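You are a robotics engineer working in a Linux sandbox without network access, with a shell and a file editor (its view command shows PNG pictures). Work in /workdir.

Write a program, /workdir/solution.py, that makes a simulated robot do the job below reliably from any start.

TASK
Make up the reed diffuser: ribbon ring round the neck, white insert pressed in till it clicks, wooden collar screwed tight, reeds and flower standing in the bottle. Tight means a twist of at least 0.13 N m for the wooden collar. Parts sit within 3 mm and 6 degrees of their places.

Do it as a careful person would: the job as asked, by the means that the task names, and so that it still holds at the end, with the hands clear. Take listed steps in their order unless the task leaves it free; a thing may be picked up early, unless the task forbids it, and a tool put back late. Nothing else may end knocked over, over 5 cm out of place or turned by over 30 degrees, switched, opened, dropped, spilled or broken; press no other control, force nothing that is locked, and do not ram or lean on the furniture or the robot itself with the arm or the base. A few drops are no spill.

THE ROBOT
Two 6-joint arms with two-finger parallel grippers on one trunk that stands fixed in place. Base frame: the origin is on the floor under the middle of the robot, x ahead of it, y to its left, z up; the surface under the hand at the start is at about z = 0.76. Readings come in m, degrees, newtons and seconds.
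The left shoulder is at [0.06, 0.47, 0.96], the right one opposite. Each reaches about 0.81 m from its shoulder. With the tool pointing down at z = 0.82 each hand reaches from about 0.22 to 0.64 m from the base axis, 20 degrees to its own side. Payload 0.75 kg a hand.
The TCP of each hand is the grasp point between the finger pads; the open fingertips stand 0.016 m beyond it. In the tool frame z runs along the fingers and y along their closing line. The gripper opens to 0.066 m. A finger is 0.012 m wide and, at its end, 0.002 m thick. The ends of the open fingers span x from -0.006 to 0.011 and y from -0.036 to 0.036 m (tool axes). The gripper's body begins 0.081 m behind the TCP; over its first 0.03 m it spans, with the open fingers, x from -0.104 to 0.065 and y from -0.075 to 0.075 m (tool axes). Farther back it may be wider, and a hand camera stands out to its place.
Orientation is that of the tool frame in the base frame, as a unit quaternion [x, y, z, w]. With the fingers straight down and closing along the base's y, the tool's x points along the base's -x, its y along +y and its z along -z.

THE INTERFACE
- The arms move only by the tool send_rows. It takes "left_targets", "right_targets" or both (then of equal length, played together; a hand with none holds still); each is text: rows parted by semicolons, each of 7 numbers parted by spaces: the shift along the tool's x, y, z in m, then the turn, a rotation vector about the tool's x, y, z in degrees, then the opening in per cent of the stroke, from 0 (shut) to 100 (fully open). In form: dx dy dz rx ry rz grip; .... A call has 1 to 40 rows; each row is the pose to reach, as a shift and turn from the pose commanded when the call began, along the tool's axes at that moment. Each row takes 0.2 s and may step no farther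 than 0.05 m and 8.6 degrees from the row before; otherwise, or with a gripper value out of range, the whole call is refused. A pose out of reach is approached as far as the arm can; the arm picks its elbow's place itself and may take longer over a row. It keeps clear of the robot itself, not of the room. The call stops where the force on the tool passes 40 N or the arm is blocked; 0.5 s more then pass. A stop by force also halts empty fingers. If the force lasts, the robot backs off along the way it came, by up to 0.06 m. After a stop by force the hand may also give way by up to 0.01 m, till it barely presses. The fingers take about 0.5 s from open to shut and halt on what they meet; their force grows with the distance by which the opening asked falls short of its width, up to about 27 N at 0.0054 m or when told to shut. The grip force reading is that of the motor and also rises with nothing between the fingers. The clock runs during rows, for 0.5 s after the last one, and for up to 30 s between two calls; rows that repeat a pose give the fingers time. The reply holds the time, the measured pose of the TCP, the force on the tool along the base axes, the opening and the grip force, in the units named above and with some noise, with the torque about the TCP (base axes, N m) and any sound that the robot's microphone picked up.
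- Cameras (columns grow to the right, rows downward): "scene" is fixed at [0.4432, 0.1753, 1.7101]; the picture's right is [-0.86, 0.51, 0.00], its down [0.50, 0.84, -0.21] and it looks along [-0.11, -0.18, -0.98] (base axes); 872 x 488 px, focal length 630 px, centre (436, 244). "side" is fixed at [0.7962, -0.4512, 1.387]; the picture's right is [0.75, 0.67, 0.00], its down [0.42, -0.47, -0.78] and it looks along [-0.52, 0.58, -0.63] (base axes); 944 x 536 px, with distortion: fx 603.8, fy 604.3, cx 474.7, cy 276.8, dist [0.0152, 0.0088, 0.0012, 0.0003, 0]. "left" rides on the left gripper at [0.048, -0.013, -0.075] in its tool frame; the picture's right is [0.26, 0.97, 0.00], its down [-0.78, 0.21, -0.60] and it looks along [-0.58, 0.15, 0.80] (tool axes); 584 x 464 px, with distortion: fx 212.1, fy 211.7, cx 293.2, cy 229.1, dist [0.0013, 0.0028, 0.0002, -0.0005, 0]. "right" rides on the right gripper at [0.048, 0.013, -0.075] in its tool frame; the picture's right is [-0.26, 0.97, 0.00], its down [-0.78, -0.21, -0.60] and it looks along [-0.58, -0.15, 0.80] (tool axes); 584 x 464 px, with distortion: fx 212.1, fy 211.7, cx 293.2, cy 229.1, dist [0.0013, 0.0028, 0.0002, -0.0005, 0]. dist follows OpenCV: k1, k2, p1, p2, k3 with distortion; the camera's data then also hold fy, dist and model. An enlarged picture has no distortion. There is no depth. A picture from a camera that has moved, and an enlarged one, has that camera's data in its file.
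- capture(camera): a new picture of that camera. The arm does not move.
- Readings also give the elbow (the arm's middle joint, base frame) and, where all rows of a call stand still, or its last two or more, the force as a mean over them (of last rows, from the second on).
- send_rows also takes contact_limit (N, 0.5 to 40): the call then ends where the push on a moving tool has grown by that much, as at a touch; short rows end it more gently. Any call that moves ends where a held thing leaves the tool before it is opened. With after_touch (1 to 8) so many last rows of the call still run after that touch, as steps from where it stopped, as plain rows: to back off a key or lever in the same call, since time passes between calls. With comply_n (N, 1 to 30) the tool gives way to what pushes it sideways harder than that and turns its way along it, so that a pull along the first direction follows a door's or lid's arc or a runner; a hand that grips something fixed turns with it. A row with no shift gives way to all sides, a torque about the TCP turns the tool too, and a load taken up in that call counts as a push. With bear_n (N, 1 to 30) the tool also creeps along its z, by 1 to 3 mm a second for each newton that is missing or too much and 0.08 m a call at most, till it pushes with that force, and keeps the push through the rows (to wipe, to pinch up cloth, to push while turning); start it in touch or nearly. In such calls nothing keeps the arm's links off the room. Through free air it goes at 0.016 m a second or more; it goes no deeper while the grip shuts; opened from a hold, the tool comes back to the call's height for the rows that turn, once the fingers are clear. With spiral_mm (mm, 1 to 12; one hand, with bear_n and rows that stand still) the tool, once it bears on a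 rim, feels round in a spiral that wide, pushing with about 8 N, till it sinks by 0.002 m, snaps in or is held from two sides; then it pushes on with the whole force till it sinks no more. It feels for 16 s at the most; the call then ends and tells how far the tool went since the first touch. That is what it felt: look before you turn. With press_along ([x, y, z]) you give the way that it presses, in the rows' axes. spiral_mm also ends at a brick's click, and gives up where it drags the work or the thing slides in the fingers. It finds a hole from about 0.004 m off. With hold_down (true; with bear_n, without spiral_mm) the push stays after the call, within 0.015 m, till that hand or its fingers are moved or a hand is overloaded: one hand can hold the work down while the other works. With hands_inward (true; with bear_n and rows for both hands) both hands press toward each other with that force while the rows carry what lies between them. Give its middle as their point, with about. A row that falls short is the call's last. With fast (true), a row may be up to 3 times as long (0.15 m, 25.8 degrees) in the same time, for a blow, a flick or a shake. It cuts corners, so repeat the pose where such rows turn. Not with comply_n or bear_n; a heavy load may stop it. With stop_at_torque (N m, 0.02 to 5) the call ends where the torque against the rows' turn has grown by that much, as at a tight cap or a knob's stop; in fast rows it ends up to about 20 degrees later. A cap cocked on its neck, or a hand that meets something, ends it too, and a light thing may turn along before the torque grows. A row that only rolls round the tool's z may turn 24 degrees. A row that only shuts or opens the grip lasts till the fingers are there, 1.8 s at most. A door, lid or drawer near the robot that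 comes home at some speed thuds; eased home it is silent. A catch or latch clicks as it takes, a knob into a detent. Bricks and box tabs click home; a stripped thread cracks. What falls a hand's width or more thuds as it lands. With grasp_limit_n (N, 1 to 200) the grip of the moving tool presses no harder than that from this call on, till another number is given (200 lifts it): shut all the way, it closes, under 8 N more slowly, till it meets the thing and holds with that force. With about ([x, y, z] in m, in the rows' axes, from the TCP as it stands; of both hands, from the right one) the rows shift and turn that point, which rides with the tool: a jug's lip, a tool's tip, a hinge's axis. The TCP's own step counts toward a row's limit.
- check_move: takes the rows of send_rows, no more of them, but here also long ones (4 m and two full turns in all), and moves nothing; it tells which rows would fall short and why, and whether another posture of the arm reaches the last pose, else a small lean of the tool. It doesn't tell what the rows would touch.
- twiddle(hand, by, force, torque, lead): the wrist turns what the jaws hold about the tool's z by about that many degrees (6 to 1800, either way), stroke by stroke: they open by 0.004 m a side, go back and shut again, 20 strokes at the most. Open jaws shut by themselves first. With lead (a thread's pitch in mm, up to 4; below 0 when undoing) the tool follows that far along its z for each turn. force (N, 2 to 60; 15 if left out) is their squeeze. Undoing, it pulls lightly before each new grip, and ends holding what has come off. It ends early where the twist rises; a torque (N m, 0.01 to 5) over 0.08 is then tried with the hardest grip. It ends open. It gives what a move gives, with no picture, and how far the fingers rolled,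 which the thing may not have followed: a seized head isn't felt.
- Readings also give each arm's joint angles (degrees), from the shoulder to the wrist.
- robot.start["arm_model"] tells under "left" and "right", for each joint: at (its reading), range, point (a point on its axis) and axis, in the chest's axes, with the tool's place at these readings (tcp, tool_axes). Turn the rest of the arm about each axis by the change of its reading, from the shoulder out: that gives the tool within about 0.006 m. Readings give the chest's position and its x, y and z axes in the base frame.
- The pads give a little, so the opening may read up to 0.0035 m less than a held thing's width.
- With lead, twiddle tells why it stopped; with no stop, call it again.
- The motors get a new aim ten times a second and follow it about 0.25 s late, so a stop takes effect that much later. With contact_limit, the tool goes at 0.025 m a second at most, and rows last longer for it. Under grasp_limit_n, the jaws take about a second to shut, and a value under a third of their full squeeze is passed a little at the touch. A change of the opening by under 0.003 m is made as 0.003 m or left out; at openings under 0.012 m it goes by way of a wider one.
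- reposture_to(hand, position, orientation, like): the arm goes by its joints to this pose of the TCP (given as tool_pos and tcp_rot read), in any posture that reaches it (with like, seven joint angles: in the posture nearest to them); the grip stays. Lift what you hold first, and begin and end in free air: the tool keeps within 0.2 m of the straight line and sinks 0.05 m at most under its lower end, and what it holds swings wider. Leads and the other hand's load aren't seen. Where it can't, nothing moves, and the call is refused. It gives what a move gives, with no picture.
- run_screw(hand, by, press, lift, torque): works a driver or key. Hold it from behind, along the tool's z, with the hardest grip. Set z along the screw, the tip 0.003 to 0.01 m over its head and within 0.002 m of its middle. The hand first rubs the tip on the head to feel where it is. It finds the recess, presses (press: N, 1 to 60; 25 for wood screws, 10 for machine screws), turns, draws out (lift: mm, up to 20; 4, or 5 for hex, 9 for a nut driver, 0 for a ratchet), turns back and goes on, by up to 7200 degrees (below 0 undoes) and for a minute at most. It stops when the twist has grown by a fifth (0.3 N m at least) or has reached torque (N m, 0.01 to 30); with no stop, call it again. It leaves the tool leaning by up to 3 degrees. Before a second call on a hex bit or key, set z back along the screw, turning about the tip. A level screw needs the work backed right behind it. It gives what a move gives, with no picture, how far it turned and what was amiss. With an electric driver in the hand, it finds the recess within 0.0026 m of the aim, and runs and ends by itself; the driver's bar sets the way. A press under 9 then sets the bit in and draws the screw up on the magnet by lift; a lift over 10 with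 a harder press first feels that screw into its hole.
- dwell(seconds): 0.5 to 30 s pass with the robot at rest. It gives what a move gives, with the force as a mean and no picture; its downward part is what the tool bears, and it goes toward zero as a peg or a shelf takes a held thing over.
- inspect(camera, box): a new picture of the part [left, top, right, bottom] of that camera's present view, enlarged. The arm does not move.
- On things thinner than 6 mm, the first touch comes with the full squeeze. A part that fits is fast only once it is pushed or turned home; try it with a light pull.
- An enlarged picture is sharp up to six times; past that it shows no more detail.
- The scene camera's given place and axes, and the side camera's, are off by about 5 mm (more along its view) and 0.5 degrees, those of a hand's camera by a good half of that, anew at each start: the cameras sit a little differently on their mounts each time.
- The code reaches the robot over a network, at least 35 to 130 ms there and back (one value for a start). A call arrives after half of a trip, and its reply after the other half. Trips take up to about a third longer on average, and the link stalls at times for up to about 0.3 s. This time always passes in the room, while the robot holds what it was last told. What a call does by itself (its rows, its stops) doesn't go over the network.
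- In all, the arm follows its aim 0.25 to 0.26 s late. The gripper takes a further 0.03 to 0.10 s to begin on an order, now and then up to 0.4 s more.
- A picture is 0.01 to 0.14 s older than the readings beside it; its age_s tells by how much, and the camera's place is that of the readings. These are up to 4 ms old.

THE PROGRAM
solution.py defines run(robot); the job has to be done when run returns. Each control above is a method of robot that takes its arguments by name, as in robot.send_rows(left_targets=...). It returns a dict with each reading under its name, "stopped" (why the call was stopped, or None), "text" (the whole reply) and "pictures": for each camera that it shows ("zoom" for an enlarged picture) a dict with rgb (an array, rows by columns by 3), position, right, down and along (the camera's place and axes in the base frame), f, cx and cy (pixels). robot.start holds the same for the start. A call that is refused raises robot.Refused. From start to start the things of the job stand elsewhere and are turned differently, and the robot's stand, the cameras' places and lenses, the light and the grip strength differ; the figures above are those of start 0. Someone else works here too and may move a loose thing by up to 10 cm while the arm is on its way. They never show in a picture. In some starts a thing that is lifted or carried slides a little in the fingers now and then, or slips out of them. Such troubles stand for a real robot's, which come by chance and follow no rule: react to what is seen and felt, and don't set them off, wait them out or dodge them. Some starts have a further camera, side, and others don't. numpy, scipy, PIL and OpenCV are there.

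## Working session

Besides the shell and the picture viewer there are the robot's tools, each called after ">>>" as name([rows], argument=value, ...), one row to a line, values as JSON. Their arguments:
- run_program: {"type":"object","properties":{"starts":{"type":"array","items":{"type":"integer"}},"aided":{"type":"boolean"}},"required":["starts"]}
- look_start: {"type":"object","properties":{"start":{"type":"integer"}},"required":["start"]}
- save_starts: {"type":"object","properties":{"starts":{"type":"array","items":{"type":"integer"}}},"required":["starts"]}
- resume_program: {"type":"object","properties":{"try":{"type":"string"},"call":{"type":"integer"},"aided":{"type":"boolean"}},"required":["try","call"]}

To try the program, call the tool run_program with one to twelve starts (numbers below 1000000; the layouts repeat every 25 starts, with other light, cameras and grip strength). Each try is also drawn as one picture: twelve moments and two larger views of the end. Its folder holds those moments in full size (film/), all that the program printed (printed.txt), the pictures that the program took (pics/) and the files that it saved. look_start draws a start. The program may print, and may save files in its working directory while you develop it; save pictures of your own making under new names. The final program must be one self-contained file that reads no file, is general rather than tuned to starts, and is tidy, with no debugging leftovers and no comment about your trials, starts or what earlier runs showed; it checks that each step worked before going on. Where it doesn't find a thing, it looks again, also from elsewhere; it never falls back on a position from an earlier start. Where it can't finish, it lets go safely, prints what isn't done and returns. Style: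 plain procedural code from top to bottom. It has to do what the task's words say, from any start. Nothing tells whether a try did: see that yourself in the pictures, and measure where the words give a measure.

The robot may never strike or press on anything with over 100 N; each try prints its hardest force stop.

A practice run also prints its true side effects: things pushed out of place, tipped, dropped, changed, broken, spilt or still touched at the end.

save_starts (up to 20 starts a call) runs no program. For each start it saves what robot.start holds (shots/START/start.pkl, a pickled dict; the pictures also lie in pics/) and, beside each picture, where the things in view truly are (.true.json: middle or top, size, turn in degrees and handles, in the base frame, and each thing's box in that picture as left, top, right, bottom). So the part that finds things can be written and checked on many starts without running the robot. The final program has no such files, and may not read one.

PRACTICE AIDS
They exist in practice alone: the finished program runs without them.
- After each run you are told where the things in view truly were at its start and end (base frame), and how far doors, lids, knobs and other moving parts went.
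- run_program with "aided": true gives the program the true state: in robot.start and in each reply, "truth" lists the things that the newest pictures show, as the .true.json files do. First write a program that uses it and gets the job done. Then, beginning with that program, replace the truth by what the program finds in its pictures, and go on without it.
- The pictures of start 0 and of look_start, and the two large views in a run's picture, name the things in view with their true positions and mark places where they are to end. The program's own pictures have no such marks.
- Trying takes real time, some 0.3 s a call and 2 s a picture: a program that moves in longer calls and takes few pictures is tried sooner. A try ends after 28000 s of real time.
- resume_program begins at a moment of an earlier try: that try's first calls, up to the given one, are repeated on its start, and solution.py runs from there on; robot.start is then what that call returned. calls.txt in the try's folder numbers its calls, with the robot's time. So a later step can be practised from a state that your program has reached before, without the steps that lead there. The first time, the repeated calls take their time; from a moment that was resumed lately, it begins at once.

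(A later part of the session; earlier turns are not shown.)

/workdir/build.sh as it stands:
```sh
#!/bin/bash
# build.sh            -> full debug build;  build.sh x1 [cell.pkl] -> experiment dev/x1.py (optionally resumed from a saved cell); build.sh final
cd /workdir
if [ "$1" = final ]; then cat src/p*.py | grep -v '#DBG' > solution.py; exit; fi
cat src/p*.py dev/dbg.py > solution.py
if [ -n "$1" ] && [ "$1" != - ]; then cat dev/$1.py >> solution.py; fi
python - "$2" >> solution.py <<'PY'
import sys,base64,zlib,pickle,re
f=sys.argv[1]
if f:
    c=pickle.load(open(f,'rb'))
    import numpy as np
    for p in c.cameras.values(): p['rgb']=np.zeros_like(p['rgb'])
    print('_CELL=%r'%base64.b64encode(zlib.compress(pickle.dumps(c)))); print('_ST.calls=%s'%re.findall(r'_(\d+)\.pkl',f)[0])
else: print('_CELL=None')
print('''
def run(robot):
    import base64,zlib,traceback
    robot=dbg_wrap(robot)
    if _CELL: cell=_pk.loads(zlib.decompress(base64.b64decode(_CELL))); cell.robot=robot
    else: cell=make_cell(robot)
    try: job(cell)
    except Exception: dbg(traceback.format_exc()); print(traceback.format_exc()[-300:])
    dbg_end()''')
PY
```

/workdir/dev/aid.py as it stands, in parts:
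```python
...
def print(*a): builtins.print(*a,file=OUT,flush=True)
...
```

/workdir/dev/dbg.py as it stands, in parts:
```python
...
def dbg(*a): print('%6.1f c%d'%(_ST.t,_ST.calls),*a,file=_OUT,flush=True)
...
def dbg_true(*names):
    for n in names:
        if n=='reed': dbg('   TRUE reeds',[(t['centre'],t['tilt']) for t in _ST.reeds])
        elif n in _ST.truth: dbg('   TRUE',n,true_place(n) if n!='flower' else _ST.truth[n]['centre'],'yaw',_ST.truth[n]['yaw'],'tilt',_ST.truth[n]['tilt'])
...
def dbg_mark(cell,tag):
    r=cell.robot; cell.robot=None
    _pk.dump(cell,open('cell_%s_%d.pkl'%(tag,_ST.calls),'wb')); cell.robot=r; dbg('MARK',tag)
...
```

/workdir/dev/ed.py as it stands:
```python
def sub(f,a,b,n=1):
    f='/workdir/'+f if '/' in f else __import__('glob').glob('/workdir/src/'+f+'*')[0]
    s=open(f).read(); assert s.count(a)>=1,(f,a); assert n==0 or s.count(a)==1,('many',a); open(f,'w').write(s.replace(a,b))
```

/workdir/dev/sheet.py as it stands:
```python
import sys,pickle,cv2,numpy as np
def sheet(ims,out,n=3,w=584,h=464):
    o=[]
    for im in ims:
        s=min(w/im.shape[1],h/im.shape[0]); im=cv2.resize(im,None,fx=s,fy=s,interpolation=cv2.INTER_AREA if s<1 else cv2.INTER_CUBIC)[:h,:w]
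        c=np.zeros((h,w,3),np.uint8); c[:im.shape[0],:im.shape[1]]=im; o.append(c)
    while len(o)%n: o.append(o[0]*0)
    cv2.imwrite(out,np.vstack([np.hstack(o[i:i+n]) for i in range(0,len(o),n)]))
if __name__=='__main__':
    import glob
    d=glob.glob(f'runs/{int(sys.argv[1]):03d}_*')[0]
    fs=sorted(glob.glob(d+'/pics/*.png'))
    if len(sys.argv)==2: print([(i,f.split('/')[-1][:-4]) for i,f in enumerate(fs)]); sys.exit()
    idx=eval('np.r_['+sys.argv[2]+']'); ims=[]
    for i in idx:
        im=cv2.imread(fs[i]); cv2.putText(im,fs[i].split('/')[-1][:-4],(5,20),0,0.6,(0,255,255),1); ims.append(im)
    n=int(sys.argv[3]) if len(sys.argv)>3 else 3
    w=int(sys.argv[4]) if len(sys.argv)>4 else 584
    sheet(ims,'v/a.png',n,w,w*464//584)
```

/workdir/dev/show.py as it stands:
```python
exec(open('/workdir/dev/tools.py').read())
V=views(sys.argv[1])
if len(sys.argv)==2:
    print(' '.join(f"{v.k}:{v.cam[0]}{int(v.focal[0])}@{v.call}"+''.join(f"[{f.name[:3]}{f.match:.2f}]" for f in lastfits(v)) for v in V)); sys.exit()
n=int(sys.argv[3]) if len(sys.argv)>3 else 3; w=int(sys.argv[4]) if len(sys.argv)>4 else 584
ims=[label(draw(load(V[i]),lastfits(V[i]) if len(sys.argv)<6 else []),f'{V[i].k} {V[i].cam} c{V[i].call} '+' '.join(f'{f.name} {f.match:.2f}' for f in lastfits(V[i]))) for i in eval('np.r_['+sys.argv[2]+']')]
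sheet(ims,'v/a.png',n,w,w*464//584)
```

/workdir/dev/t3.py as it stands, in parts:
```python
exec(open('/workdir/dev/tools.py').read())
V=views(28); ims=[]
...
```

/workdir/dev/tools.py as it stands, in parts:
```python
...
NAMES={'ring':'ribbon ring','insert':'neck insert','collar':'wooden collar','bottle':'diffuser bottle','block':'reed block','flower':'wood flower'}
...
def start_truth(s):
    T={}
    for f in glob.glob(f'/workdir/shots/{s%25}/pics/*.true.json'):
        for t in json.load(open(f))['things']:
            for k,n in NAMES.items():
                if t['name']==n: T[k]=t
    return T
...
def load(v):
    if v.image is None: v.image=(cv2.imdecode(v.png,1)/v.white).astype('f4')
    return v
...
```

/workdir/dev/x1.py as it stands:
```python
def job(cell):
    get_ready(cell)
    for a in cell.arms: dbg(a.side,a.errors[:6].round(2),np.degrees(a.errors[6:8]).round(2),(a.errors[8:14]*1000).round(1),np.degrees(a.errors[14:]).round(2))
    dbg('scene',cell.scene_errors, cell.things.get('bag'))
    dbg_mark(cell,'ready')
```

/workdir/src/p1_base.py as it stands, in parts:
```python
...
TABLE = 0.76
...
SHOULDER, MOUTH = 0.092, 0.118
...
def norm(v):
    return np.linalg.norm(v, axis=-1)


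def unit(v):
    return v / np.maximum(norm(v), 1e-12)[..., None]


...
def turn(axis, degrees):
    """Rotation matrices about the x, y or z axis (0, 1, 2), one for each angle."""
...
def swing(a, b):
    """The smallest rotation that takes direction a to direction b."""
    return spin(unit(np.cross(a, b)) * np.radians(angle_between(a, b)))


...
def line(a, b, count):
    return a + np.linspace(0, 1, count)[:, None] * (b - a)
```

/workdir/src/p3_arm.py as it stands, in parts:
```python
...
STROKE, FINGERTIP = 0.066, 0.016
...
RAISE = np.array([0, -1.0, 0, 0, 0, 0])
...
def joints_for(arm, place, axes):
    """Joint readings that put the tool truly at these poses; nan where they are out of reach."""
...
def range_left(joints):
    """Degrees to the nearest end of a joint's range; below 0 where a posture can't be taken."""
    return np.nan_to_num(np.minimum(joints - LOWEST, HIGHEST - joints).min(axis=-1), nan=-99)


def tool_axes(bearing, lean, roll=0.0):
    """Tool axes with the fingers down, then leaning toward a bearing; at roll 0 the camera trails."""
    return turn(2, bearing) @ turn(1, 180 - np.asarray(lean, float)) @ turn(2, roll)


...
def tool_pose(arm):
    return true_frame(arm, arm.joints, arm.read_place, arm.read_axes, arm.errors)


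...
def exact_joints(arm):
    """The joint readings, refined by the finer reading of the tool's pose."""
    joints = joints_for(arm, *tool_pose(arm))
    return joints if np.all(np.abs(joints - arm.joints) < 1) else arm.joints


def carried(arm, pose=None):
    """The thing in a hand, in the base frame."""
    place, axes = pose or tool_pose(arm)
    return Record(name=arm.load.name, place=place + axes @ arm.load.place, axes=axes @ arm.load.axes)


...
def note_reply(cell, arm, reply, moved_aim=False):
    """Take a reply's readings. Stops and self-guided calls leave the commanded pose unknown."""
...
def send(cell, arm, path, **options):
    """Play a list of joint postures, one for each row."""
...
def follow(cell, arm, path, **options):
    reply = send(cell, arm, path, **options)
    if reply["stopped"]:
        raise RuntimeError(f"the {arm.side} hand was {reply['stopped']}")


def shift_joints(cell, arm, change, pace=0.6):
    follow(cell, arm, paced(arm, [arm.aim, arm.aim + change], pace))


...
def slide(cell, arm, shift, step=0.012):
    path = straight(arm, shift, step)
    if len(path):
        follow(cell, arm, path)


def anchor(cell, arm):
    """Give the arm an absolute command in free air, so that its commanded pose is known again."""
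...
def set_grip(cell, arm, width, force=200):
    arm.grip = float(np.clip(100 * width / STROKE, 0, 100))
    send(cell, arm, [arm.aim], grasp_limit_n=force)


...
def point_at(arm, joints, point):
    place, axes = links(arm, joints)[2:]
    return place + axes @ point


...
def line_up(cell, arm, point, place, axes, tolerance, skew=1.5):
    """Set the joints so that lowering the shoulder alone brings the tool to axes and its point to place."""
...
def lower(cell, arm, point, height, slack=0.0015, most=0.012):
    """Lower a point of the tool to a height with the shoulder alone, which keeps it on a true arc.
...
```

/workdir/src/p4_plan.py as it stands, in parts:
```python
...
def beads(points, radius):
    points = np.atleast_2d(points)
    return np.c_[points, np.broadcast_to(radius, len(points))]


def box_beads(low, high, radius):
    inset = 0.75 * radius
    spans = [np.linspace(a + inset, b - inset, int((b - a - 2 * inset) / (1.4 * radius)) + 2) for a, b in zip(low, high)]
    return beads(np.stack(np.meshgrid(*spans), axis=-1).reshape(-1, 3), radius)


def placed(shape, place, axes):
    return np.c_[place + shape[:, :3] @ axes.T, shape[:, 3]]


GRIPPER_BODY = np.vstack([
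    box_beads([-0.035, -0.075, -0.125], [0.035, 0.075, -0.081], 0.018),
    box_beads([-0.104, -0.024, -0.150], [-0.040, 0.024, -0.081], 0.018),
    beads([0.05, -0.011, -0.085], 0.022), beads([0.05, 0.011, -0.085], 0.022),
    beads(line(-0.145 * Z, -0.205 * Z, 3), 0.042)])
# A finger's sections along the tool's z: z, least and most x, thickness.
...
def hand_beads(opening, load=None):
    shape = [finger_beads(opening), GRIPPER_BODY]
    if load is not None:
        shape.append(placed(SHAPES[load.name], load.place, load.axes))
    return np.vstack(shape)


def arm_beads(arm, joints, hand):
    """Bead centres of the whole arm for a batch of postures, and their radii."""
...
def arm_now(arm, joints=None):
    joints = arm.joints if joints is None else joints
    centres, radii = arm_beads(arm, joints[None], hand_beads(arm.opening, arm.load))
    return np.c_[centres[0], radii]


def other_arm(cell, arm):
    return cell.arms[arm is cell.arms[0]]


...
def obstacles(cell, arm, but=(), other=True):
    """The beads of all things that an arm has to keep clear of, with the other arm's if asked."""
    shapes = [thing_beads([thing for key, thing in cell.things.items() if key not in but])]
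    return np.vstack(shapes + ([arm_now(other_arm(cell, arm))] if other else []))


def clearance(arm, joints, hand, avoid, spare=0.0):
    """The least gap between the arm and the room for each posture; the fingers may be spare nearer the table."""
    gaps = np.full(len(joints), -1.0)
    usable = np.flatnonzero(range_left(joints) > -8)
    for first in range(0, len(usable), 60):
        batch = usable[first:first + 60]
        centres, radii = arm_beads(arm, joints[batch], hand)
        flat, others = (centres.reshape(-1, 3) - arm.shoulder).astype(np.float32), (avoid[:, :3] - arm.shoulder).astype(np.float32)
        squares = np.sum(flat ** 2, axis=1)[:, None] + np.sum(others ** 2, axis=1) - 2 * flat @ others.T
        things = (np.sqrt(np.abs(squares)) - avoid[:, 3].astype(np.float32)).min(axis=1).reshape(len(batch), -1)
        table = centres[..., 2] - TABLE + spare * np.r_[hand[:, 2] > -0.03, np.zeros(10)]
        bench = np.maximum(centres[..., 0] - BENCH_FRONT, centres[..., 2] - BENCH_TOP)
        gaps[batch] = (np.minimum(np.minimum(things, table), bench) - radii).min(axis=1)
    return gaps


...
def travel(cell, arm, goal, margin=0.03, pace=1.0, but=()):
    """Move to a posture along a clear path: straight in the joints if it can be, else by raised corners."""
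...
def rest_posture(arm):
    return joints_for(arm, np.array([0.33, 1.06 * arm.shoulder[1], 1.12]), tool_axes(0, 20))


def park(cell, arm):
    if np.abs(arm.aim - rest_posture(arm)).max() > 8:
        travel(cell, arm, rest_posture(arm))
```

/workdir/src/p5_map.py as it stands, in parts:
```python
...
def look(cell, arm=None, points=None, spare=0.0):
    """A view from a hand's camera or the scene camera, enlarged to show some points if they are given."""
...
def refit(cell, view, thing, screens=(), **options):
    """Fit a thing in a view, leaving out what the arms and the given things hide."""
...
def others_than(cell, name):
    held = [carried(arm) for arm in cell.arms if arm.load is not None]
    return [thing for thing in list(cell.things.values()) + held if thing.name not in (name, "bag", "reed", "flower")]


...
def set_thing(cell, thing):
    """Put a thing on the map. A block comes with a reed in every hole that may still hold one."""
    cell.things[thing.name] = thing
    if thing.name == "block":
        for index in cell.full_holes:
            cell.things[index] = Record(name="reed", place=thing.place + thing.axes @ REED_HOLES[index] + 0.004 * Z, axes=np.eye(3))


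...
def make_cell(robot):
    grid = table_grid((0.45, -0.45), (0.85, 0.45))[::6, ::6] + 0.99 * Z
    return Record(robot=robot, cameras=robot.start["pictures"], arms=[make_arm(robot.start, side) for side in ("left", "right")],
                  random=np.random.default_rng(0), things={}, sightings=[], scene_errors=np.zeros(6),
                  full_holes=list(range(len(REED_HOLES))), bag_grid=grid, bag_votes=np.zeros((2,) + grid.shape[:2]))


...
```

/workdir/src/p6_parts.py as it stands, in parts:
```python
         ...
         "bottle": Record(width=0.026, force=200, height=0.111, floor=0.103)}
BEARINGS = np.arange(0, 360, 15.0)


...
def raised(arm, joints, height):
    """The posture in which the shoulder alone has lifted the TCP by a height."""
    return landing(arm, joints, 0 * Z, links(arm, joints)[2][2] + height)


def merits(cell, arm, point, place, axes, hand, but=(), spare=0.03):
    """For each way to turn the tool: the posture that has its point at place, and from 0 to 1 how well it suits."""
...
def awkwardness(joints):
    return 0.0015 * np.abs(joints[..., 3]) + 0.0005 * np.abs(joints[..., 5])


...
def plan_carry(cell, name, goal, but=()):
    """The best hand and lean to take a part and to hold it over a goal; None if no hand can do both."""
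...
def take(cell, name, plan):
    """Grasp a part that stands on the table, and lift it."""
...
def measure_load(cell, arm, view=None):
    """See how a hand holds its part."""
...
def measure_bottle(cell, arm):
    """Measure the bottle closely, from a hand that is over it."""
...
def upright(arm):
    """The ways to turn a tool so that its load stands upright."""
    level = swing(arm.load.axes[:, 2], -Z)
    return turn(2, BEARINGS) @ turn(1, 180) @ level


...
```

View /workdir/v/a.png

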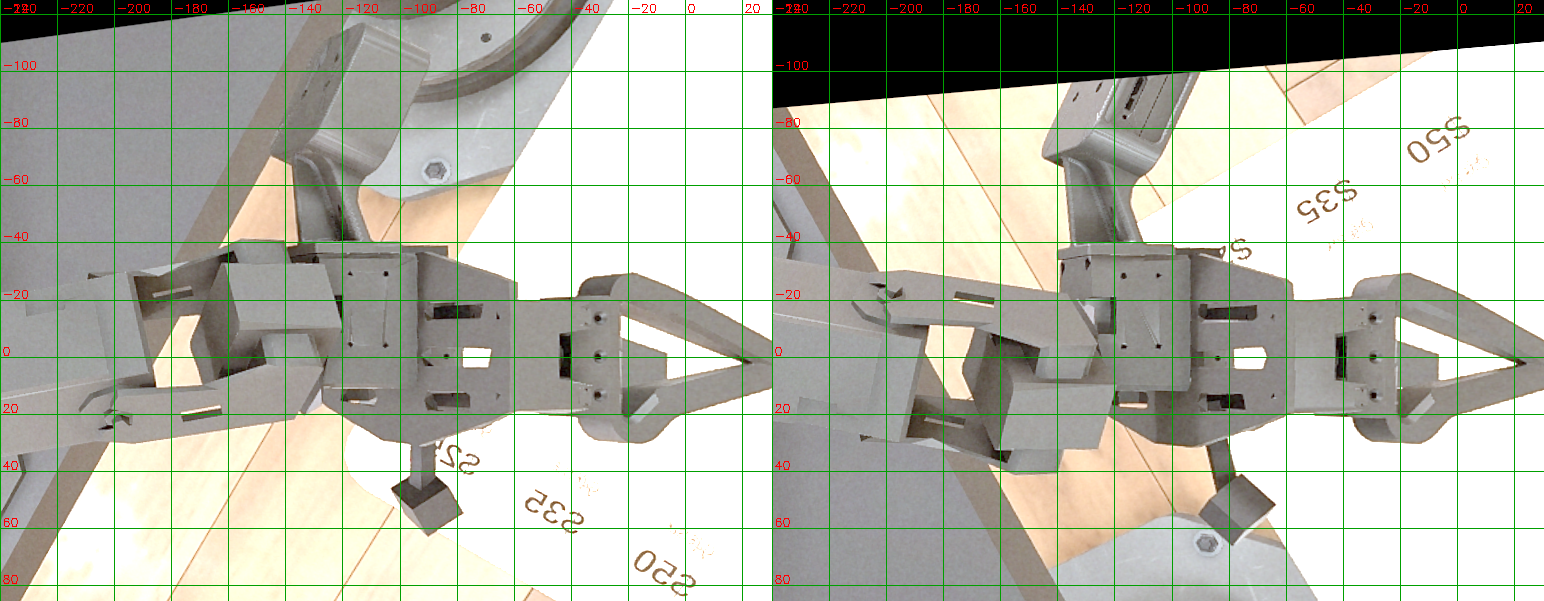

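```bash
cd /workdir
python - <<'E'
exec(open('/workdir/dev/ed.py').read())
sub('p4','''    box_beads([-0.035, -0.075, -0.125], [0.035, 0.075, -0.081], 0.018),
    box_beads([-0.104, -0.024, -0.150], [-0.040, 0.024, -0.081], 0.018),
    beads([0.05, -0.011, -0.085], 0.022), beads([0.05, 0.011, -0.085], 0.022),
''','''    box_beads([-0.033, -0.075, -0.122], [0.029, 0.075, -0.083], 0.016),
    beads([[x, y, z] for x, z in ((-0.100, -0.115), (-0.076, -0.127), (-0.050, -0.124)) for y in (-0.009, 0.009)], 0.017),
    beads([[0.053, y, -0.084] for y in (-0.013, 0.013)], 0.013),
''')
exec(open('/workdir/dev/tools.py').read())
print(len(GRIPPER_BODY))
T=start_truth(0); print(T['flower'])
for s in range(20):
    T=start_truth(s); print(s,' '.join(f"{k[:3]}({T[k]['centre'][0]:.2f},{T[k]['centre'][1]:.2f})" for k in NAMES if k in T), T['flower']['yaw'],T['block']['yaw'])
E
```

```text
53
{'name': 'wood flower', 'centre': [0.302, -0.114, 0.765], 'size': [0.04, 0.04, 0.236], 'yaw': 39.0, 'tilt': 82, 'foot_top_z': [0.725, 0.805]}
0 rin(0.52,-0.14) ins(0.50,0.21) col(0.34,0.01) bot(0.44,0.08) blo(0.41,-0.09) flo(0.30,-0.11) 39.0 -90.0
1 rin(0.53,-0.13) ins(0.41,-0.12) col(0.40,0.26) bot(0.37,-0.04) blo(0.47,-0.02) flo(0.51,0.12) 81.0 -94.0
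2 rin(0.34,0.21) ins(0.39,-0.13) col(0.25,0.11) bot(0.44,0.08) blo(0.34,0.01) flo(0.45,0.25) -168.0 -89.0
3 rin(0.56,-0.20) ins(0.52,0.17) col(0.58,-0.11) bot(0.41,0.05) blo(0.47,-0.14) flo(0.39,-0.22) 70.0 -90.0
4 rin(0.33,0.23) ins(0.35,-0.01) col(0.36,-0.12) bot(0.49,0.09) blo(0.48,-0.07) flo(0.35,0.14) -101.0 -70.0
5 rin(0.45,-0.18) ins(0.46,-0.09) col(0.44,0.14) bot(0.39,0.06) blo(0.33,-0.16) flo(0.27,0.03) 151.0 -81.0
6 rin(0.44,0.24) ins(0.29,-0.08) col(0.35,0.19) bot(0.38,0.12) blo(0.44,-0.05) flo(0.45,0.02) 77.0 -118.0
7 rin(0.29,0.23) ins(0.27,0.06) col(0.38,0.05) bot(0.44,-0.08) blo(0.30,-0.05) flo(0.51,-0.21) -88.0 -103.0
8 rin(0.33,0.16) ins(0.43,-0.13) col(0.42,0.06) bot(0.28,0.02) blo(0.32,-0.09) flo(0.30,-0.18) -135.0 -90.0
9 rin(0.25,0.03) ins(0.38,0.06) col(0.26,0.18) bot(0.32,0.11) blo(0.37,-0.11) flo(0.24,-0.12) -168.0 -71.0
10 rin(0.34,-0.03) ins(0.28,-0.04) col(0.29,-0.14) bot(0.48,-0.01) blo(0.44,-0.17) flo(0.58,-0.28) 151.0 -91.0
11 rin(0.35,0.10) ins(0.29,0.05) col(0.47,0.15) bot(0.44,0.06) blo(0.39,-0.06) flo(0.43,-0.22) 118.0 -76.0
12 rin(0.42,-0.09) ins(0.43,0.02) col(0.42,0.13) bot(0.36,0.03) blo(0.31,-0.08) flo(0.34,-0.20) -87.0 -87.0
13 rin(0.39,-0.04) ins(0.41,-0.11) col(0.26,0.08) bot(0.36,0.05) blo(0.33,-0.15) flo(0.23,-0.18) 12.0 -92.0
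14 rin(0.47,0.10) ins(0.40,0.11) col(0.49,-0.09) bot(0.46,0.03) blo(0.38,-0.17) flo(0.33,-0.03) -42.0 -93.0
15 rin(0.37,0.24) ins(0.58,0.15) col(0.57,0.07) bot(0.37,0.12) blo(0.46,0.09) flo(0.46,0.30) -165.0 -86.0
16 rin(0.32,0.23) ins(0.47,-0.07) col(0.50,0.12) bot(0.32,0.10) blo(0.39,-0.03) flo(0.45,0.12) -153.0 -101.0
17 rin(0.47,0.11) ins(0.39,0.04) col(0.45,0.04) bot(0.27,0.05) blo(0.38,-0.08) flo(0.40,-0.29) 70.0 -104.0
18 rin(0.46,0.24) ins(0.34,-0.09) col(0.46,0.15) bot(0.54,-0.04) blo(0.37,0.01) flo(0.55,0.15) 167.0 -93.0
19 rin(0.34,-0.28) ins(0.53,0.03) col(0.42,-0.00) bot(0.52,-0.04) blo(0.42,-0.16) flo(0.51,-0.27) 163.0 -97.0
```

```bash
cd /workdir && cat > src/p7_hold.py <<'E'


# ---------------------------------------------------------------- holding the bottle for the other hand

HOLD_POINT = 0.005 * Z
# Side grasps on the bottle's body: the tool's lean and roll, and the height of the grasp.
HOLDS = [(70, 180, 0.078), (65, 180, 0.068), (60, 180, 0.057), (80, 0, 0.064), (72, 0, 0.050)]


def hold_plans(cell, arm, place):
    """The ways in which an arm can come in from the side and hold a bottle that stands at a place."""
    lean, roll, height, bearing = np.array([hold + (bearing,) for hold in HOLDS for bearing in np.arange(0, 360, 10)]).T
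    axes, hand = tool_axes(bearing, lean, roll), hand_beads(STROKE)
    grasp = place + height[:, None] * Z - axes @ HOLD_POINT
    avoid = obstacles(cell, arm, ON_BOTTLE, other=False)
    merit, postures = np.ones(len(axes)), []
    for back, up in ((0, 0), (0.03, 0.02), (0.06, 0.02)):
        joints = joints_for(arm, grasp - back * turn(2, bearing)[..., 0] + up * Z, axes)
        merit = np.minimum(merit, range_left(joints) / 6)
        able = merit > 0
        merit[able] = np.minimum(merit[able], (clearance(arm, joints[able], hand, avoid, table=False) - 0.004) / 0.016)
        postures.append(joints)
    return [Record(arm=arm, axes=axes[k], height=height[k], joints=postures[0][k], entry=postures[2][k],
                   merit=merit[k] - awkwardness(postures[0][k])) for k in np.flatnonzero(merit > 0)]


def gaps_to_holder(arm, joints, hand, holding):
    holder = holding.arm
    centres, radii = arm_beads(holder, holding.joints[None], hand_beads(0.048))
    return clearance(arm, joints, hand, np.c_[centres[0], radii], table=False)


def plan_screwing(cell, arm, place):
    """How a hand can turn the collar of a bottle at a place while the other holds it; None if it can't."""
    point, hand = 0.006 * Z, hand_beads(0.050)
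    axes = tool_axes(BEARINGS, 0)
    joints, merit = merits(cell, arm, point, place + 0.122 * Z, axes, hand, ON_BOTTLE)
    order = np.argsort(joints[:, 5] * arm.mirror[5])
    joints, merit, axes, best = joints[order], merit[order], axes[order], None
    if merit.max() <= 0:
        return None
    for holding in hold_plans(cell, other_arm(cell, arm), place):
        both = np.minimum(merit, (gaps_to_holder(arm, joints, hand, holding) - 0.002) / 0.012)
        strokes = np.lib.stride_tricks.sliding_window_view(both, 7).min(axis=1)
        k = np.argmax(strokes)
        score = min(strokes[k], 1) + holding.merit
        if strokes[k] > 0 and (best is None or score > best.score):
            best = Record(arm=arm, holding=holding, joints=joints[k], axes=axes[k], score=score, stroke=strokes[k])
    return best
E
python - <<'E'
exec(open('/workdir/dev/ed.py').read())
sub('p4','def clearance(arm, joints, hand, avoid, spare=0.0):','def clearance(arm, joints, hand, avoid, spare=0.0, table=True):')
sub('p4','''        table = centres[..., 2] - TABLE + spare * np.r_[hand[:, 2] > -0.03, np.zeros(10)]
''','''        top = centres[..., 2] - TABLE + spare * np.r_[hand[:, 2] > -0.03, np.zeros(10)] + (not table)
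''')
sub('p4','np.minimum(things, table)','np.minimum(things, top)')
sub('p6','BEARINGS = np.arange(0, 360, 15.0)','BEARINGS = np.arange(0, 360, 15.0)\nON_BOTTLE = ("bottle", "ring", "insert", "collar")')
E
cat >> dev/tools.py <<'E'
def truth_cell(s):
    st=pickle.load(open(f'/workdir/shots/{s}/start.pkl','rb')); cell=make_cell(Record(start=st)); T=start_truth(s)
    for k,t in T.items():
        c=np.array(t['centre'])
        if k=='flower':
            d=turn(2,t['yaw']-90)@turn(1,t['tilt']-90)@X; cell.things[k]=Record(name=k,place=c-0.118*d,axes=swing(Z,d))
        else: set_thing(cell,Record(name=k,place=np.r_[c[:2],TABLE],axes=turn(2,t['yaw'])))
    for f in glob.glob(f'/workdir/shots/{s}/pics/*.true.json'):
        for t in json.load(open(f))['things']:
            if t['name'].endswith('gift bow'): cell.things['bag']=Record(name='bag',place=np.array([t['centre'][0]+0.03,t['centre'][1],TABLE]),axes=np.eye(3))
    for a in cell.arms: a.aim=a.joints=rest_posture(a)
    return cell
E
cat > dev/t4.py <<'E'
exec(open('/workdir/dev/tools.py').read())
import time
for s in range(20):
    cell=truth_cell(s); t=time.time(); out=[]
    P=cell.things['bottle'].place
    for arm in cell.arms:
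        p=plan_screwing(cell,arm,P); H=hold_plans(cell,other_arm(cell,arm),P)
        out.append(f"{arm.side[0]}:"+(f"{p.stroke:.2f} {p.holding.merit:.2f} h{p.holding.height} q{np.round(p.holding.joints).astype(int).tolist()}" if p else 'none')+f" nH{len(H)}")
    print(s,P[:2],' | '.join(out),'%.1fs'%(time.time()-t))
for lean,roll,h in HOLDS:
    B=placed(hand_beads(0.066),h*Z-tool_axes(0,lean,roll)@HOLD_POINT,tool_axes(0,lean,roll)); print(lean,roll,h,(B[:,2]-B[:,3]).min())
E
python dev/t4.py
```

```text
0 [0.439 0.083] l:0.12 0.84 h0.078 q[70, 61, 58, -85, 55, -68] nH10 | r:none nH63 0.1s
1 [ 0.372 -0.045] l:none nH21 | r:0.87 0.55 h0.064 q[49, 48, 100, 141, 54, -160] nH15 0.1s
2 [0.442 0.08 ] l:0.91 0.39 h0.05 q[41, 65, 58, 90, 55, -118] nH5 | r:none nH22 0.1s
3 [0.407 0.048] l:0.28 0.71 h0.078 q[67, 45, 92, -120, 40, -39] nH10 | r:none nH49 0.1s
4 [0.489 0.086] l:1.00 0.22 h0.064 q[64, 65, 60, -111, 47, 129] nH13 | r:none nH52 0.1s
5 [0.392 0.064] l:0.12 0.28 h0.078 q[66, 44, 94, -135, 35, -30] nH3 | r:none nH45 0.1s
6 [0.383 0.117] l:0.12 0.77 h0.078 q[66, 49, 85, -146, 27, -26] nH6 | r:none nH46 0.1s
7 [ 0.44  -0.081] l:none nH9 | r:1.00 0.78 h0.05 q[43, 59, 70, 104, 46, -128] nH15 0.1s
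8 [0.285 0.021] l:none nH0 | r:0.60 0.82 h0.064 q[40, 57, 78, 76, 90, -136] nH37 0.2s
9 [0.315 0.109] l:none nH0 | r:none nH35 0.1s
10 [ 0.481 -0.008] l:none nH18 | r:none nH51 0.0s
11 [0.439 0.058] l:none nH0 | r:none nH46 0.1s
12 [0.358 0.033] l:none nH0 | r:0.76 0.81 h0.05 q[34, 53, 85, 81, 74, -135] nH33 0.2s
13 [0.358 0.054] l:none nH0 | r:none nH37 0.1s
14 [0.464 0.028] l:none nH11 | r:none nH53 0.0s
15 [0.371 0.121] l:0.66 0.15 h0.064 q[55, 55, 83, 143, 44, -156] nH8 | r:none nH25 0.1s
16 [0.321 0.096] l:0.28 -0.12 h0.078 q[68, 42, 99, -166, 32, -9] nH2 | r:none nH25 0.1s
17 [0.27 0.05] l:none nH0 | r:1.00 0.84 h0.05 q[40, 55, 78, 64, 91, -137] nH41 0.2s
18 [ 0.542 -0.044] l:none nH30 | r:none nH8 0.0s
19 [ 0.519 -0.043] l:none nH8 | r:none nH36 0.0s
70 180 0.078 0.008073155120489395
65 180 0.068 0.011083412705218912
60 180 0.057 0.013397459621556095
80 0 0.064 0.014259876902709771
72 0 0.05 0.014096517135727177
```

```bash
cd /workdir && cat >> src/p7_hold.py <<'E'


def hold_bottle(cell, holding):
    """Come in from the side and take hold of the bottle's body."""
    arm, bottle = holding.arm, cell.things["bottle"]
    set_grip(cell, arm, STROKE)
    travel(cell, arm, holding.entry)
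    found = refit(cell, look(cell, arm), bottle, others_than(cell, "bottle"), reach=0.008, lean=1.0)
    found = refit(cell, look(cell, arm), found, others_than(cell, "bottle"), reach=0.002, lean=1.0)
    dbg("   side view", found.match, (found.place - bottle.place) * 1000)  #DBG
    if not found.good or norm(found.place - bottle.place) > 0.012:
        raise RuntimeError("the bottle isn't where it was")
    place = np.r_[found.place[:2], TABLE + holding.height]
    slide(cell, arm, place + 0.015 * Z - point_at(arm, exact_joints(arm), HOLD_POINT))
    line_up(cell, arm, HOLD_POINT, place, holding.axes, 0.002, skew=0.8)
    lower(cell, arm, HOLD_POINT, place[2], 0.003)
    set_grip(cell, arm, 0)
    dbg("   hold", arm.opening, (point_at(arm, exact_joints(arm), HOLD_POINT) - place) * 1000, tool_pose(arm)[1][2, 1] * 57.3)  #DBG
    if not 0.042 < arm.opening < 0.051:
        raise RuntimeError("the hand missed the bottle")
E
cat > dev/x9.py <<'E'
def job(cell):
    left,right=cell.arms; cell.things['ring'].axes=turn(2,-45)
    d=turn(2,39-90)@turn(1,-8)@X; cell.things['flower']=Record(name='flower',place=np.array([0.302,-0.114,0.765])-0.118*d,axes=swing(Z,d))
    goal=cell.things['bottle'].place+MOUTH*Z
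    plan=plan_carry(cell,'insert',goal,('bottle','ring')); arm=plan.arm
    take(cell,'insert',plan); park(cell,arm)
    p=plan_screwing(cell,left,cell.things['bottle'].place); dbg(p); cell.plan=p
    hold_bottle(cell,p.holding); look(cell,right); look(cell,None,goal,0.15); dbg_true('bottle'); dbg_mark(cell,'holding')
E
./build.sh x9 runs/018_start0/cell_ring_87.pkl
```

```text
(no output)
```

>>> resume_program(try="018_start0", call=87, aided=true)

```text
start 0: the program ran to its end; ended at 176 s after 28 calls; force stops 0; side effects: rd bottle is still touched; rd insert is still touched; picture: runs/029_start0/film.png
truly, at the start (base frame, m): diffuser bottle middle [0.439, 0.083, 0.819], turned -46.0 degrees; ribbon ring middle [0.516, -0.139, 0.764], turned -17.0 degrees; reed middle [0.389, -0.047, 0.859], turned -90.0 degrees; reed middle [0.389, -0.123, 0.859], turned -90.0 degrees; reed middle [0.441, -0.047, 0.859], turned -90.0 degrees; wood flower middle [0.302, -0.114, 0.765], turned 39.0 degrees; neck insert middle [0.497, 0.21, 0.766], turned -7.0 degrees; wooden collar middle [0.338, 0.009, 0.772], turned 29.0 degrees; reed block middle [0.415, -0.085, 0.777], turned -90.0 degrees; 25 dollar hang tag middle [0.338, 0.287, 0.76], turned 177.0 degrees; 35 dollar hang tag middle [0.395, 0.287, 0.76], turned 180.0 degrees; 50 dollar hang tag middle [0.452, 0.287, 0.76], turned -177.0 degrees; fern gift bow middle [0.703, 0.191, 0.986], turned -88.0 degrees; fern gift bag front handle middle [0.721, 0.195, 1.003], turned -88.0 degrees; fern gift bag back handle middle [0.767, 0.2, 1.009], turned -90.0 degrees; bottle cap middle [0.744, 0.234, 0.914], turned -83.0 degrees
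truly, at the end (base frame, m): diffuser bottle middle [0.438, 0.085, 0.819], turned -45.0 degrees; ribbon ring middle [0.436, 0.083, 0.857], turned -73.0 degrees; reed middle [0.389, -0.047, 0.859], turned -90.0 degrees; reed middle [0.389, -0.123, 0.859], turned -90.0 degrees; reed middle [0.441, -0.047, 0.859], turned -90.0 degrees; wood flower middle [0.302, -0.114, 0.765], turned 39.0 degrees; neck insert middle [0.332, 0.498, 1.1], turned 23.0 degrees; wooden collar middle [0.338, 0.009, 0.772], turned 29.0 degrees; reed block middle [0.415, -0.085, 0.777], turned -90.0 degrees; 50 dollar hang tag middle [0.452, 0.287, 0.76], turned -177.0 degrees; 35 dollar hang tag middle [0.395, 0.287, 0.76], turned 180.0 degrees; 25 dollar hang tag middle [0.338, 0.287, 0.76], turned 177.0 degrees; packed bath pouf middle [0.696, 0.217, 0.815], turned -86.0 degrees; fern gift bag middle [0.736, 0.201, 0.861]; body mist bottle middle [0.75, 0.159, 0.855], turned -85.0 degrees; shower gel bottle middle [0.744, 0.234, 0.837], turned -83.0 degrees
```

```bash
cd /workdir && grep -v -e '^ ' runs/029_start0/out.txt | tail -8 | cut -c1-200;  grep -e '^ *[0-9.]* c' runs/029_start0/out.txt | tail -14 | cut -c1-200; python dev/show.py 29
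```

```text
 148.1 c97    line_up [ 0.8 -0.6 -0. ] [ 0.5 -0.1 -0.5]
 150.5 c99    at grasp [-1.7425  1.0556  0.5952] [0.4991 0.2083 0.772 ]
 152.0 c100    opening 0.0245
 153.6 c101    travel left 0 2 [-10. -29. 108.   7.  81. -10.] [0.053 0.221]
 156.8 c102 namespace(arm=namespace(side='left', mirror=array([-1,  1,  1, -1,  1, -1]), errors=array([ 1.4266, -0.0036, -0.6572, -3.6607, -0.4866,  1.9365,  0.001 ,  0.0085, -0.001 , -0.0017, -0.0005
 157.8 c103    travel right 14 3 [  70.   46.   94. -121.   43.  143.] [0.221 0.008]
 165.4 c106    side view 0.6972477064220184 [-0.9348 -0.2503 -0.5757]
 167.4 c107    line_up [ 3.6  6.3 -0. ] [ 1.8 -0.8  0.1]
 169.2 c108    line_up [-2.5 -2.3 -0. ] [-0.1 -0.  -0.2]
 170.4 c109    line_up [-1.3 -0.3 -0. ] [-2.  -4.2  1.9]
 172.2 c110    line_up [ 0.9 -1.1 -0. ] [-0.1  0.3 -0.3]
 175.7 c113    hold 0.0461 [-1.0098  1.5371  0.8479] 0.7265247807117775
 175.7 c115    TRUE bottle [0.438 0.085 0.76 ] yaw -45.0 tilt 0
 175.7 c115 MARK holding
0:l765@91[ins0.92] 1:l670@97[ins0.91] 2:r212@105[bot0.68] 3:r212@106[bot0.70] 4:r212@114 5:s1355@115
```

```bash
cd /workdir && python dev/show.py 29 "3,4,5" 3 560
```

```text
(no output)
```

View /workdir/v/a.png

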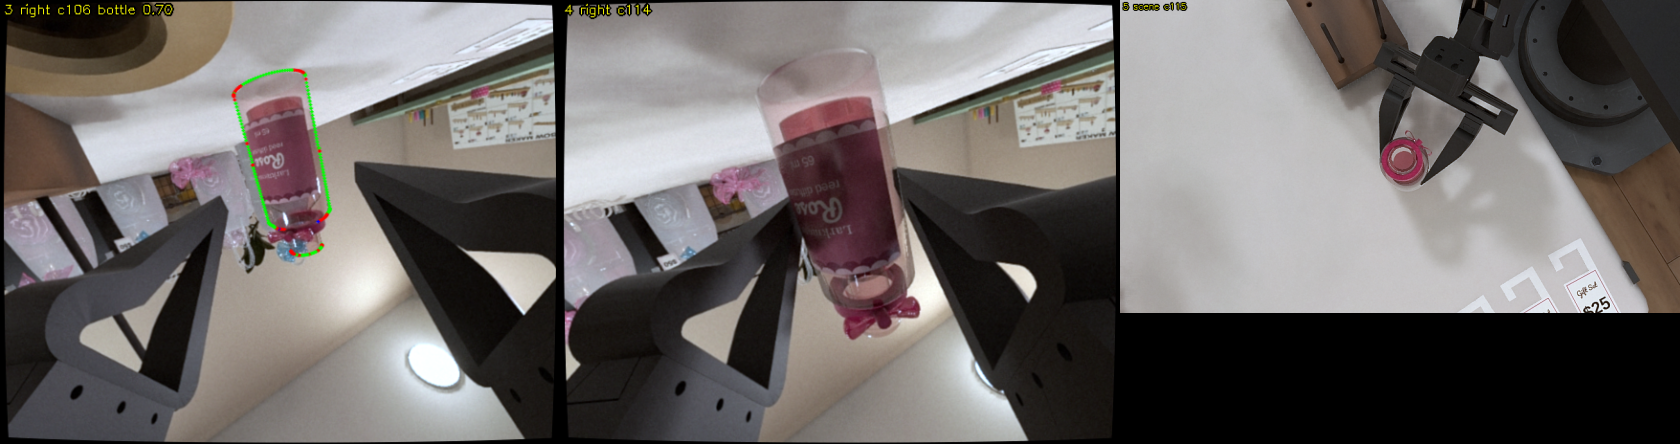

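```bash
cd /workdir && cat > dev/x10.py <<'E'
def job(cell):
    arm,right=cell.arms; mouth=cell.things['bottle'].place+MOUTH*Z
    axes=upright(arm); J,m=merits(cell,arm,arm.load.place,mouth,axes,hand_beads(0.04),ON_BOTTLE)
    g=clearance(arm,J,hand_beads(0.04),arm_now(right),table=False); dbg(np.c_[J[:,5],m,g].round(3).tolist())
    k=np.argmax(np.where(m>0.5,np.minimum(g,0.02)-0.01*awkwardness(J),-1)); axes=axes[k]
    travel(cell,arm,raised(arm,J[k],0.04),margin=0.02)
    for height in (0.02,0.006,None):
        view,mouth=measure_bottle(cell,arm); measure_load(cell,arm)
        axes=swing(axes@arm.load.axes[:,2],Z)@axes
        if height:
            line_up(cell,arm,arm.load.place,mouth,axes,0.001); lower(cell,arm,arm.load.place,mouth[2]+height,0.003)
    dbg(carried(arm).place-mouth); dbg_true('insert','bottle'); cell.mouth=mouth; dbg_mark(cell,'over'); _ST.joints=True
    r=send(cell,arm,[arm.aim]*3,bear_n=10,spiral_mm=3)
    look(cell,arm,mouth,0.03); look(cell,right,mouth,0.03); dbg_true('insert','bottle')
E
./build.sh x10 runs/029_start0/cell_holding_115.pkl
```

```text
(no output)
```

>>> resume_program(try="029_start0", call=115, aided=true)

```text
start 0: the program ran to its end; ended at 205 s after 22 calls; force stops 0; side effects: rd bottle is still touched; rd insert is still touched; picture: runs/030_start0/film.png
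truly, at the start (base frame, m): diffuser bottle middle [0.439, 0.083, 0.819], turned -46.0 degrees; ribbon ring middle [0.516, -0.139, 0.764], turned -17.0 degrees; reed middle [0.389, -0.047, 0.859], turned -90.0 degrees; reed middle [0.389, -0.123, 0.859], turned -90.0 degrees; reed middle [0.441, -0.047, 0.859], turned -90.0 degrees; wood flower middle [0.302, -0.114, 0.765], turned 39.0 degrees; neck insert middle [0.497, 0.21, 0.766], turned -7.0 degrees; wooden collar middle [0.338, 0.009, 0.772], turned 29.0 degrees; reed block middle [0.415, -0.085, 0.777], turned -90.0 degrees; 25 dollar hang tag middle [0.338, 0.287, 0.76], turned 177.0 degrees; 35 dollar hang tag middle [0.395, 0.287, 0.76], turned 180.0 degrees; 50 dollar hang tag middle [0.452, 0.287, 0.76], turned -177.0 degrees; fern gift bow middle [0.703, 0.191, 0.986], turned -88.0 degrees; fern gift bag front handle middle [0.721, 0.195, 1.003], turned -88.0 degrees; fern gift bag back handle middle [0.767, 0.2, 1.009], turned -90.0 degrees; bottle cap middle [0.744, 0.234, 0.914], turned -83.0 degrees
truly, at the end (base frame, m): diffuser bottle middle [0.44, 0.083, 0.819], turned -45.0 degrees; ribbon ring middle [0.437, 0.082, 0.857], turned -42.0 degrees; reed middle [0.389, -0.047, 0.859], turned -90.0 degrees; reed middle [0.389, -0.123, 0.859], turned -90.0 degrees; reed middle [0.441, -0.047, 0.859], turned -90.0 degrees; wood flower middle [0.302, -0.114, 0.765], turned 39.0 degrees; neck insert middle [0.439, 0.084, 0.883], turned -37.0 degrees; wooden collar middle [0.338, 0.009, 0.772], turned 29.0 degrees; reed block middle [0.415, -0.085, 0.777], turned -90.0 degrees; 50 dollar hang tag middle [0.452, 0.287, 0.76], turned -177.0 degrees; 35 dollar hang tag middle [0.395, 0.287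, 0.76], turned 180.0 degrees; 25 dollar hang tag middle [0.338, 0.287, 0.76], turned 177.0 degrees; packed bath pouf middle [0.696, 0.217, 0.815], turned -86.0 degrees; fern gift bow middle [0.703, 0.191, 0.986], turned -88.0 degrees; fern gift bag middle [0.736, 0.201, 0.861]; clear cap middle [0.75, 0.159, 0.934], turned -85.0 degrees
```

```bash
cd /workdir && cut -c1-600 runs/030_start0/out.txt; python dev/show.py 30
```

```text
   0.0 c115 [[43.642, 1.0, 0.022], [58.717, 1.0, 0.02], [73.788, 1.0, 0.021], [88.85, 1.0, 0.02], [103.898, 1.0, 0.021], [118.929, 1.0, 0.019], [133.94, 1.0, 0.017], [148.932, 1.0, 0.017], [163.905, 1.0, 0.019], [-181.14, -5.57, -1.0], [-166.197, 0.634, 0.019], [-151.265, 1.0, 0.024], [-136.337, 1.0, 0.031], [-121.41, 1.0, 0.039], [-106.478, 1.0, 0.039], [-91.537, 1.0, 0.039], [-76.584, 1.0, 0.031], [-61.615, 1.0, 0.024], [-46.628, 1.0, 0.02], [-31.622, 1.0, 0.02], [-16.597, 1.0, 0.02], [-1.556, 1.0, 0.018], [13.501, 1.0, 0.017], [28.568, 1.0, 0.02]]
   0.0 c115    travel left 0 2 [ 44.  37.  57.   4.  82. -17.] [0.221 0.032]
 179.4 c117    bottle 0.5317919075144508 [-0.1607 -0.2404  0.6512] [ 0.0399 -0.2265]
 179.4 c118    load 0.8395061728395061 [ 1.2224 -2.6091 -1.0144] [-3.1441  2.7963]
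 179.4 c118    line_up [ 2.  -1.6 -0. ] [0.5 0.9 0. ]
 181.2 c119    line_up [-2.5  2.2 -0. ] [1.1 1.8 0. ]
 183.0 c120    line_up [-1.7  1.9 -0. ] [ 0.2 -0.   0.5]
 184.2 c121    line_up [-0.6 -0.9 -0. ] [-0.4 -0.2  0.1]
 185.4 c122    line_up [ 0.4 -1.1 -0. ] [-0.5 -0.5  0. ]
 186.6 c123    line_up [ 0.4 -0.1 -0. ] [-0.1 -0.4  0. ]
 189.4 c127    bottle 0.5028901734104047 [0.2564 0.4167 1.7063] [ 0.4173 -0.1445]
 189.4 c128    load 0.8098159509202454 [-0.0012  0.0218 -0.0058] [-0.8915  1.1577]
 189.4 c128    line_up [ 1.7 -0.8 -0. ] [-0.3 -0.6  0. ]
 191.3 c129    line_up [ 0.7  0.1 -0. ] [-0.2 -0.1  0.1]
 193.8 c133    bottle 0.5723270440251572 [0.6547 0.3154 0.7901] [0.5917 0.0313]
 193.8 c134    load 0.8385093167701864 [-0.9035  0.9129  1.4678] [ 1.2161 -1.1243]
 193.8 c134 [-0.0021 -0.0001  0.0091]
 193.8 c134    TRUE insert [0.437  0.083  0.8875] yaw -45.0 tilt 1
 193.8 c134    TRUE bottle [0.438 0.085 0.76 ] yaw -45.0 tilt 0
 193.8 c134 MARK over
 205.2 c135       J l aim [ 43.6  40.5  60.3   3.6  79.9 -15.3] lag [-0.02 -0.04 -0.02  0.05 -0.02  0.16] p [438.3  88.6 893.3] F [ 6.8 -6.   2.7] T [ 0.18  0.1  -0.02] o 0.0234
 205.2 c135    TEXT left the left tool went since the first touch: [-0.0001, 0.005, -0.0064] | stopped in row 3 (left hand): it sank and bears again, or is held from two sides; the commanded pose is now the measured one
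 205.2 c137    TRUE insert [0.439  0.084  0.8765] yaw -37.0 tilt 36
 205.2 c137    TRUE bottle [0.44  0.083 0.76 ] yaw -45.0 tilt 0
0:l725@117[bot0.53] 1:l1086@118[ins0.84] 2:l694@127[bot0.50] 3:l1111@128[ins0.81] 4:l623@133[bot0.57] 5:l1111@134[ins0.84] 6:l828@136 7:r998@137
```

```bash
cd /workdir
cat > dev/x11.py <<'E'
def job(cell):
    arm,right=cell.arms
    shift_joints(cell,arm,6*RAISE); anchor(cell,arm); base=arm.aim-2*RAISE
    def rep(tag,f,n=7):
        P=[];L=[]
        for i in range(n):
            f(i); P.append(tool_pose(arm)[0]*1000); L.append(exact_joints(arm)-arm.aim)
        P=np.array(P); d=unit((P[0]-arm.shoulder*1000)*[1,1,0]); Q=(P-P.mean(0))@np.c_[d,np.cross(Z,d),Z]
        dbg(tag,'sd rad,tan,z',Q.std(0).round(2),'z',Q[:,2].round(1),'lag',np.mean(L,0).round(2),'sd',np.std(L,0).round(2))
    for back in (3,4):
        for rows in (1,3,6):
            rep(f'sh back{back} rows{rows}',lambda i:follow(cell,arm,[base+back*RAISE]*2+list(line(base+back*RAISE,base,rows+1)[1:])))
    rep('sh 2call',lambda i:(follow(cell,arm,[base+4*RAISE]),follow(cell,arm,list(line(base+4*RAISE,base,4)[1:]))))
    e=np.eye(6)
    rep('wrist',lambda i:follow(cell,arm,list(line(base,base+3*e[4],4))+list(line(base+3*e[4],base,4))))
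    rep('wrist slow',lambda i:follow(cell,arm,list(line(base,base+3*e[4],9))+list(line(base+3*e[4],base,9))))
    rep('roll4',lambda i:follow(cell,arm,list(line(base,base+3*e[3],4))+list(line(base+3*e[3],base,4))))
    rep('still',lambda i:follow(cell,arm,[base]*4))
    rep('dwell',lambda i:note_reply(cell,arm,cell.robot.dwell(seconds=2)))
    rep('creep',lambda i:follow(cell,arm,[base-0.15*(i+1)*RAISE]),12)
E
./build.sh x11 runs/030_start0/cell_over_134.pkl
```

```text
(no output)
```

>>> resume_program(try="030_start0", call=134)

```text
start 0: the program ran to its end; ended at 380 s after 105 calls; force stops 0; side effects: rd bottle is still touched; rd insert is still touched; picture: runs/031_start0/film.png
truly, at the start (base frame, m): diffuser bottle middle [0.439, 0.083, 0.819], turned -46.0 degrees; ribbon ring middle [0.516, -0.139, 0.764], turned -17.0 degrees; reed middle [0.389, -0.047, 0.859], turned -90.0 degrees; reed middle [0.389, -0.123, 0.859], turned -90.0 degrees; reed middle [0.441, -0.047, 0.859], turned -90.0 degrees; wood flower middle [0.302, -0.114, 0.765], turned 39.0 degrees; neck insert middle [0.497, 0.21, 0.766], turned -7.0 degrees; wooden collar middle [0.338, 0.009, 0.772], turned 29.0 degrees; reed block middle [0.415, -0.085, 0.777], turned -90.0 degrees; 25 dollar hang tag middle [0.338, 0.287, 0.76], turned 177.0 degrees; 35 dollar hang tag middle [0.395, 0.287, 0.76], turned 180.0 degrees; 50 dollar hang tag middle [0.452, 0.287, 0.76], turned -177.0 degrees; fern gift bow middle [0.703, 0.191, 0.986], turned -88.0 degrees; fern gift bag front handle middle [0.721, 0.195, 1.003], turned -88.0 degrees; fern gift bag back handle middle [0.767, 0.2, 1.009], turned -90.0 degrees; bottle cap middle [0.744, 0.234,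 0.914], turned -83.0 degrees
truly, at the end (base frame, m): diffuser bottle middle [0.438, 0.085, 0.819], turned -45.0 degrees; ribbon ring middle [0.436, 0.084, 0.856], turned -56.0 degrees; reed middle [0.389, -0.047, 0.859], turned -90.0 degrees; reed middle [0.389, -0.123, 0.859], turned -90.0 degrees; reed middle [0.441, -0.047, 0.859], turned -90.0 degrees; wood flower middle [0.302, -0.114, 0.765], turned 39.0 degrees; neck insert middle [0.44, 0.081, 0.911], turned -45.0 degrees; wooden collar middle [0.338, 0.009, 0.772], turned 29.0 degrees; reed block middle [0.415, -0.085, 0.777], turned -90.0 degrees; 50 dollar hang tag middle [0.452, 0.287, 0.76], turned -177.0 degrees; 35 dollar hang tag middle [0.395, 0.287, 0.76], turned 180.0 degrees; 25 dollar hang tag middle [0.338, 0.287, 0.76], turned 177.0 degrees; packed bath pouf middle [0.696, 0.217, 0.815], turned -86.0 degrees; fern gift bow middle [0.703, 0.191, 0.986], turned -88.0 degrees; clear cap middle [0.75, 0.159, 0.934], turned -85.0 degrees; fern gift bag front handle middle [0.721, 0.195, 1.003], turned -88.0 degrees
```

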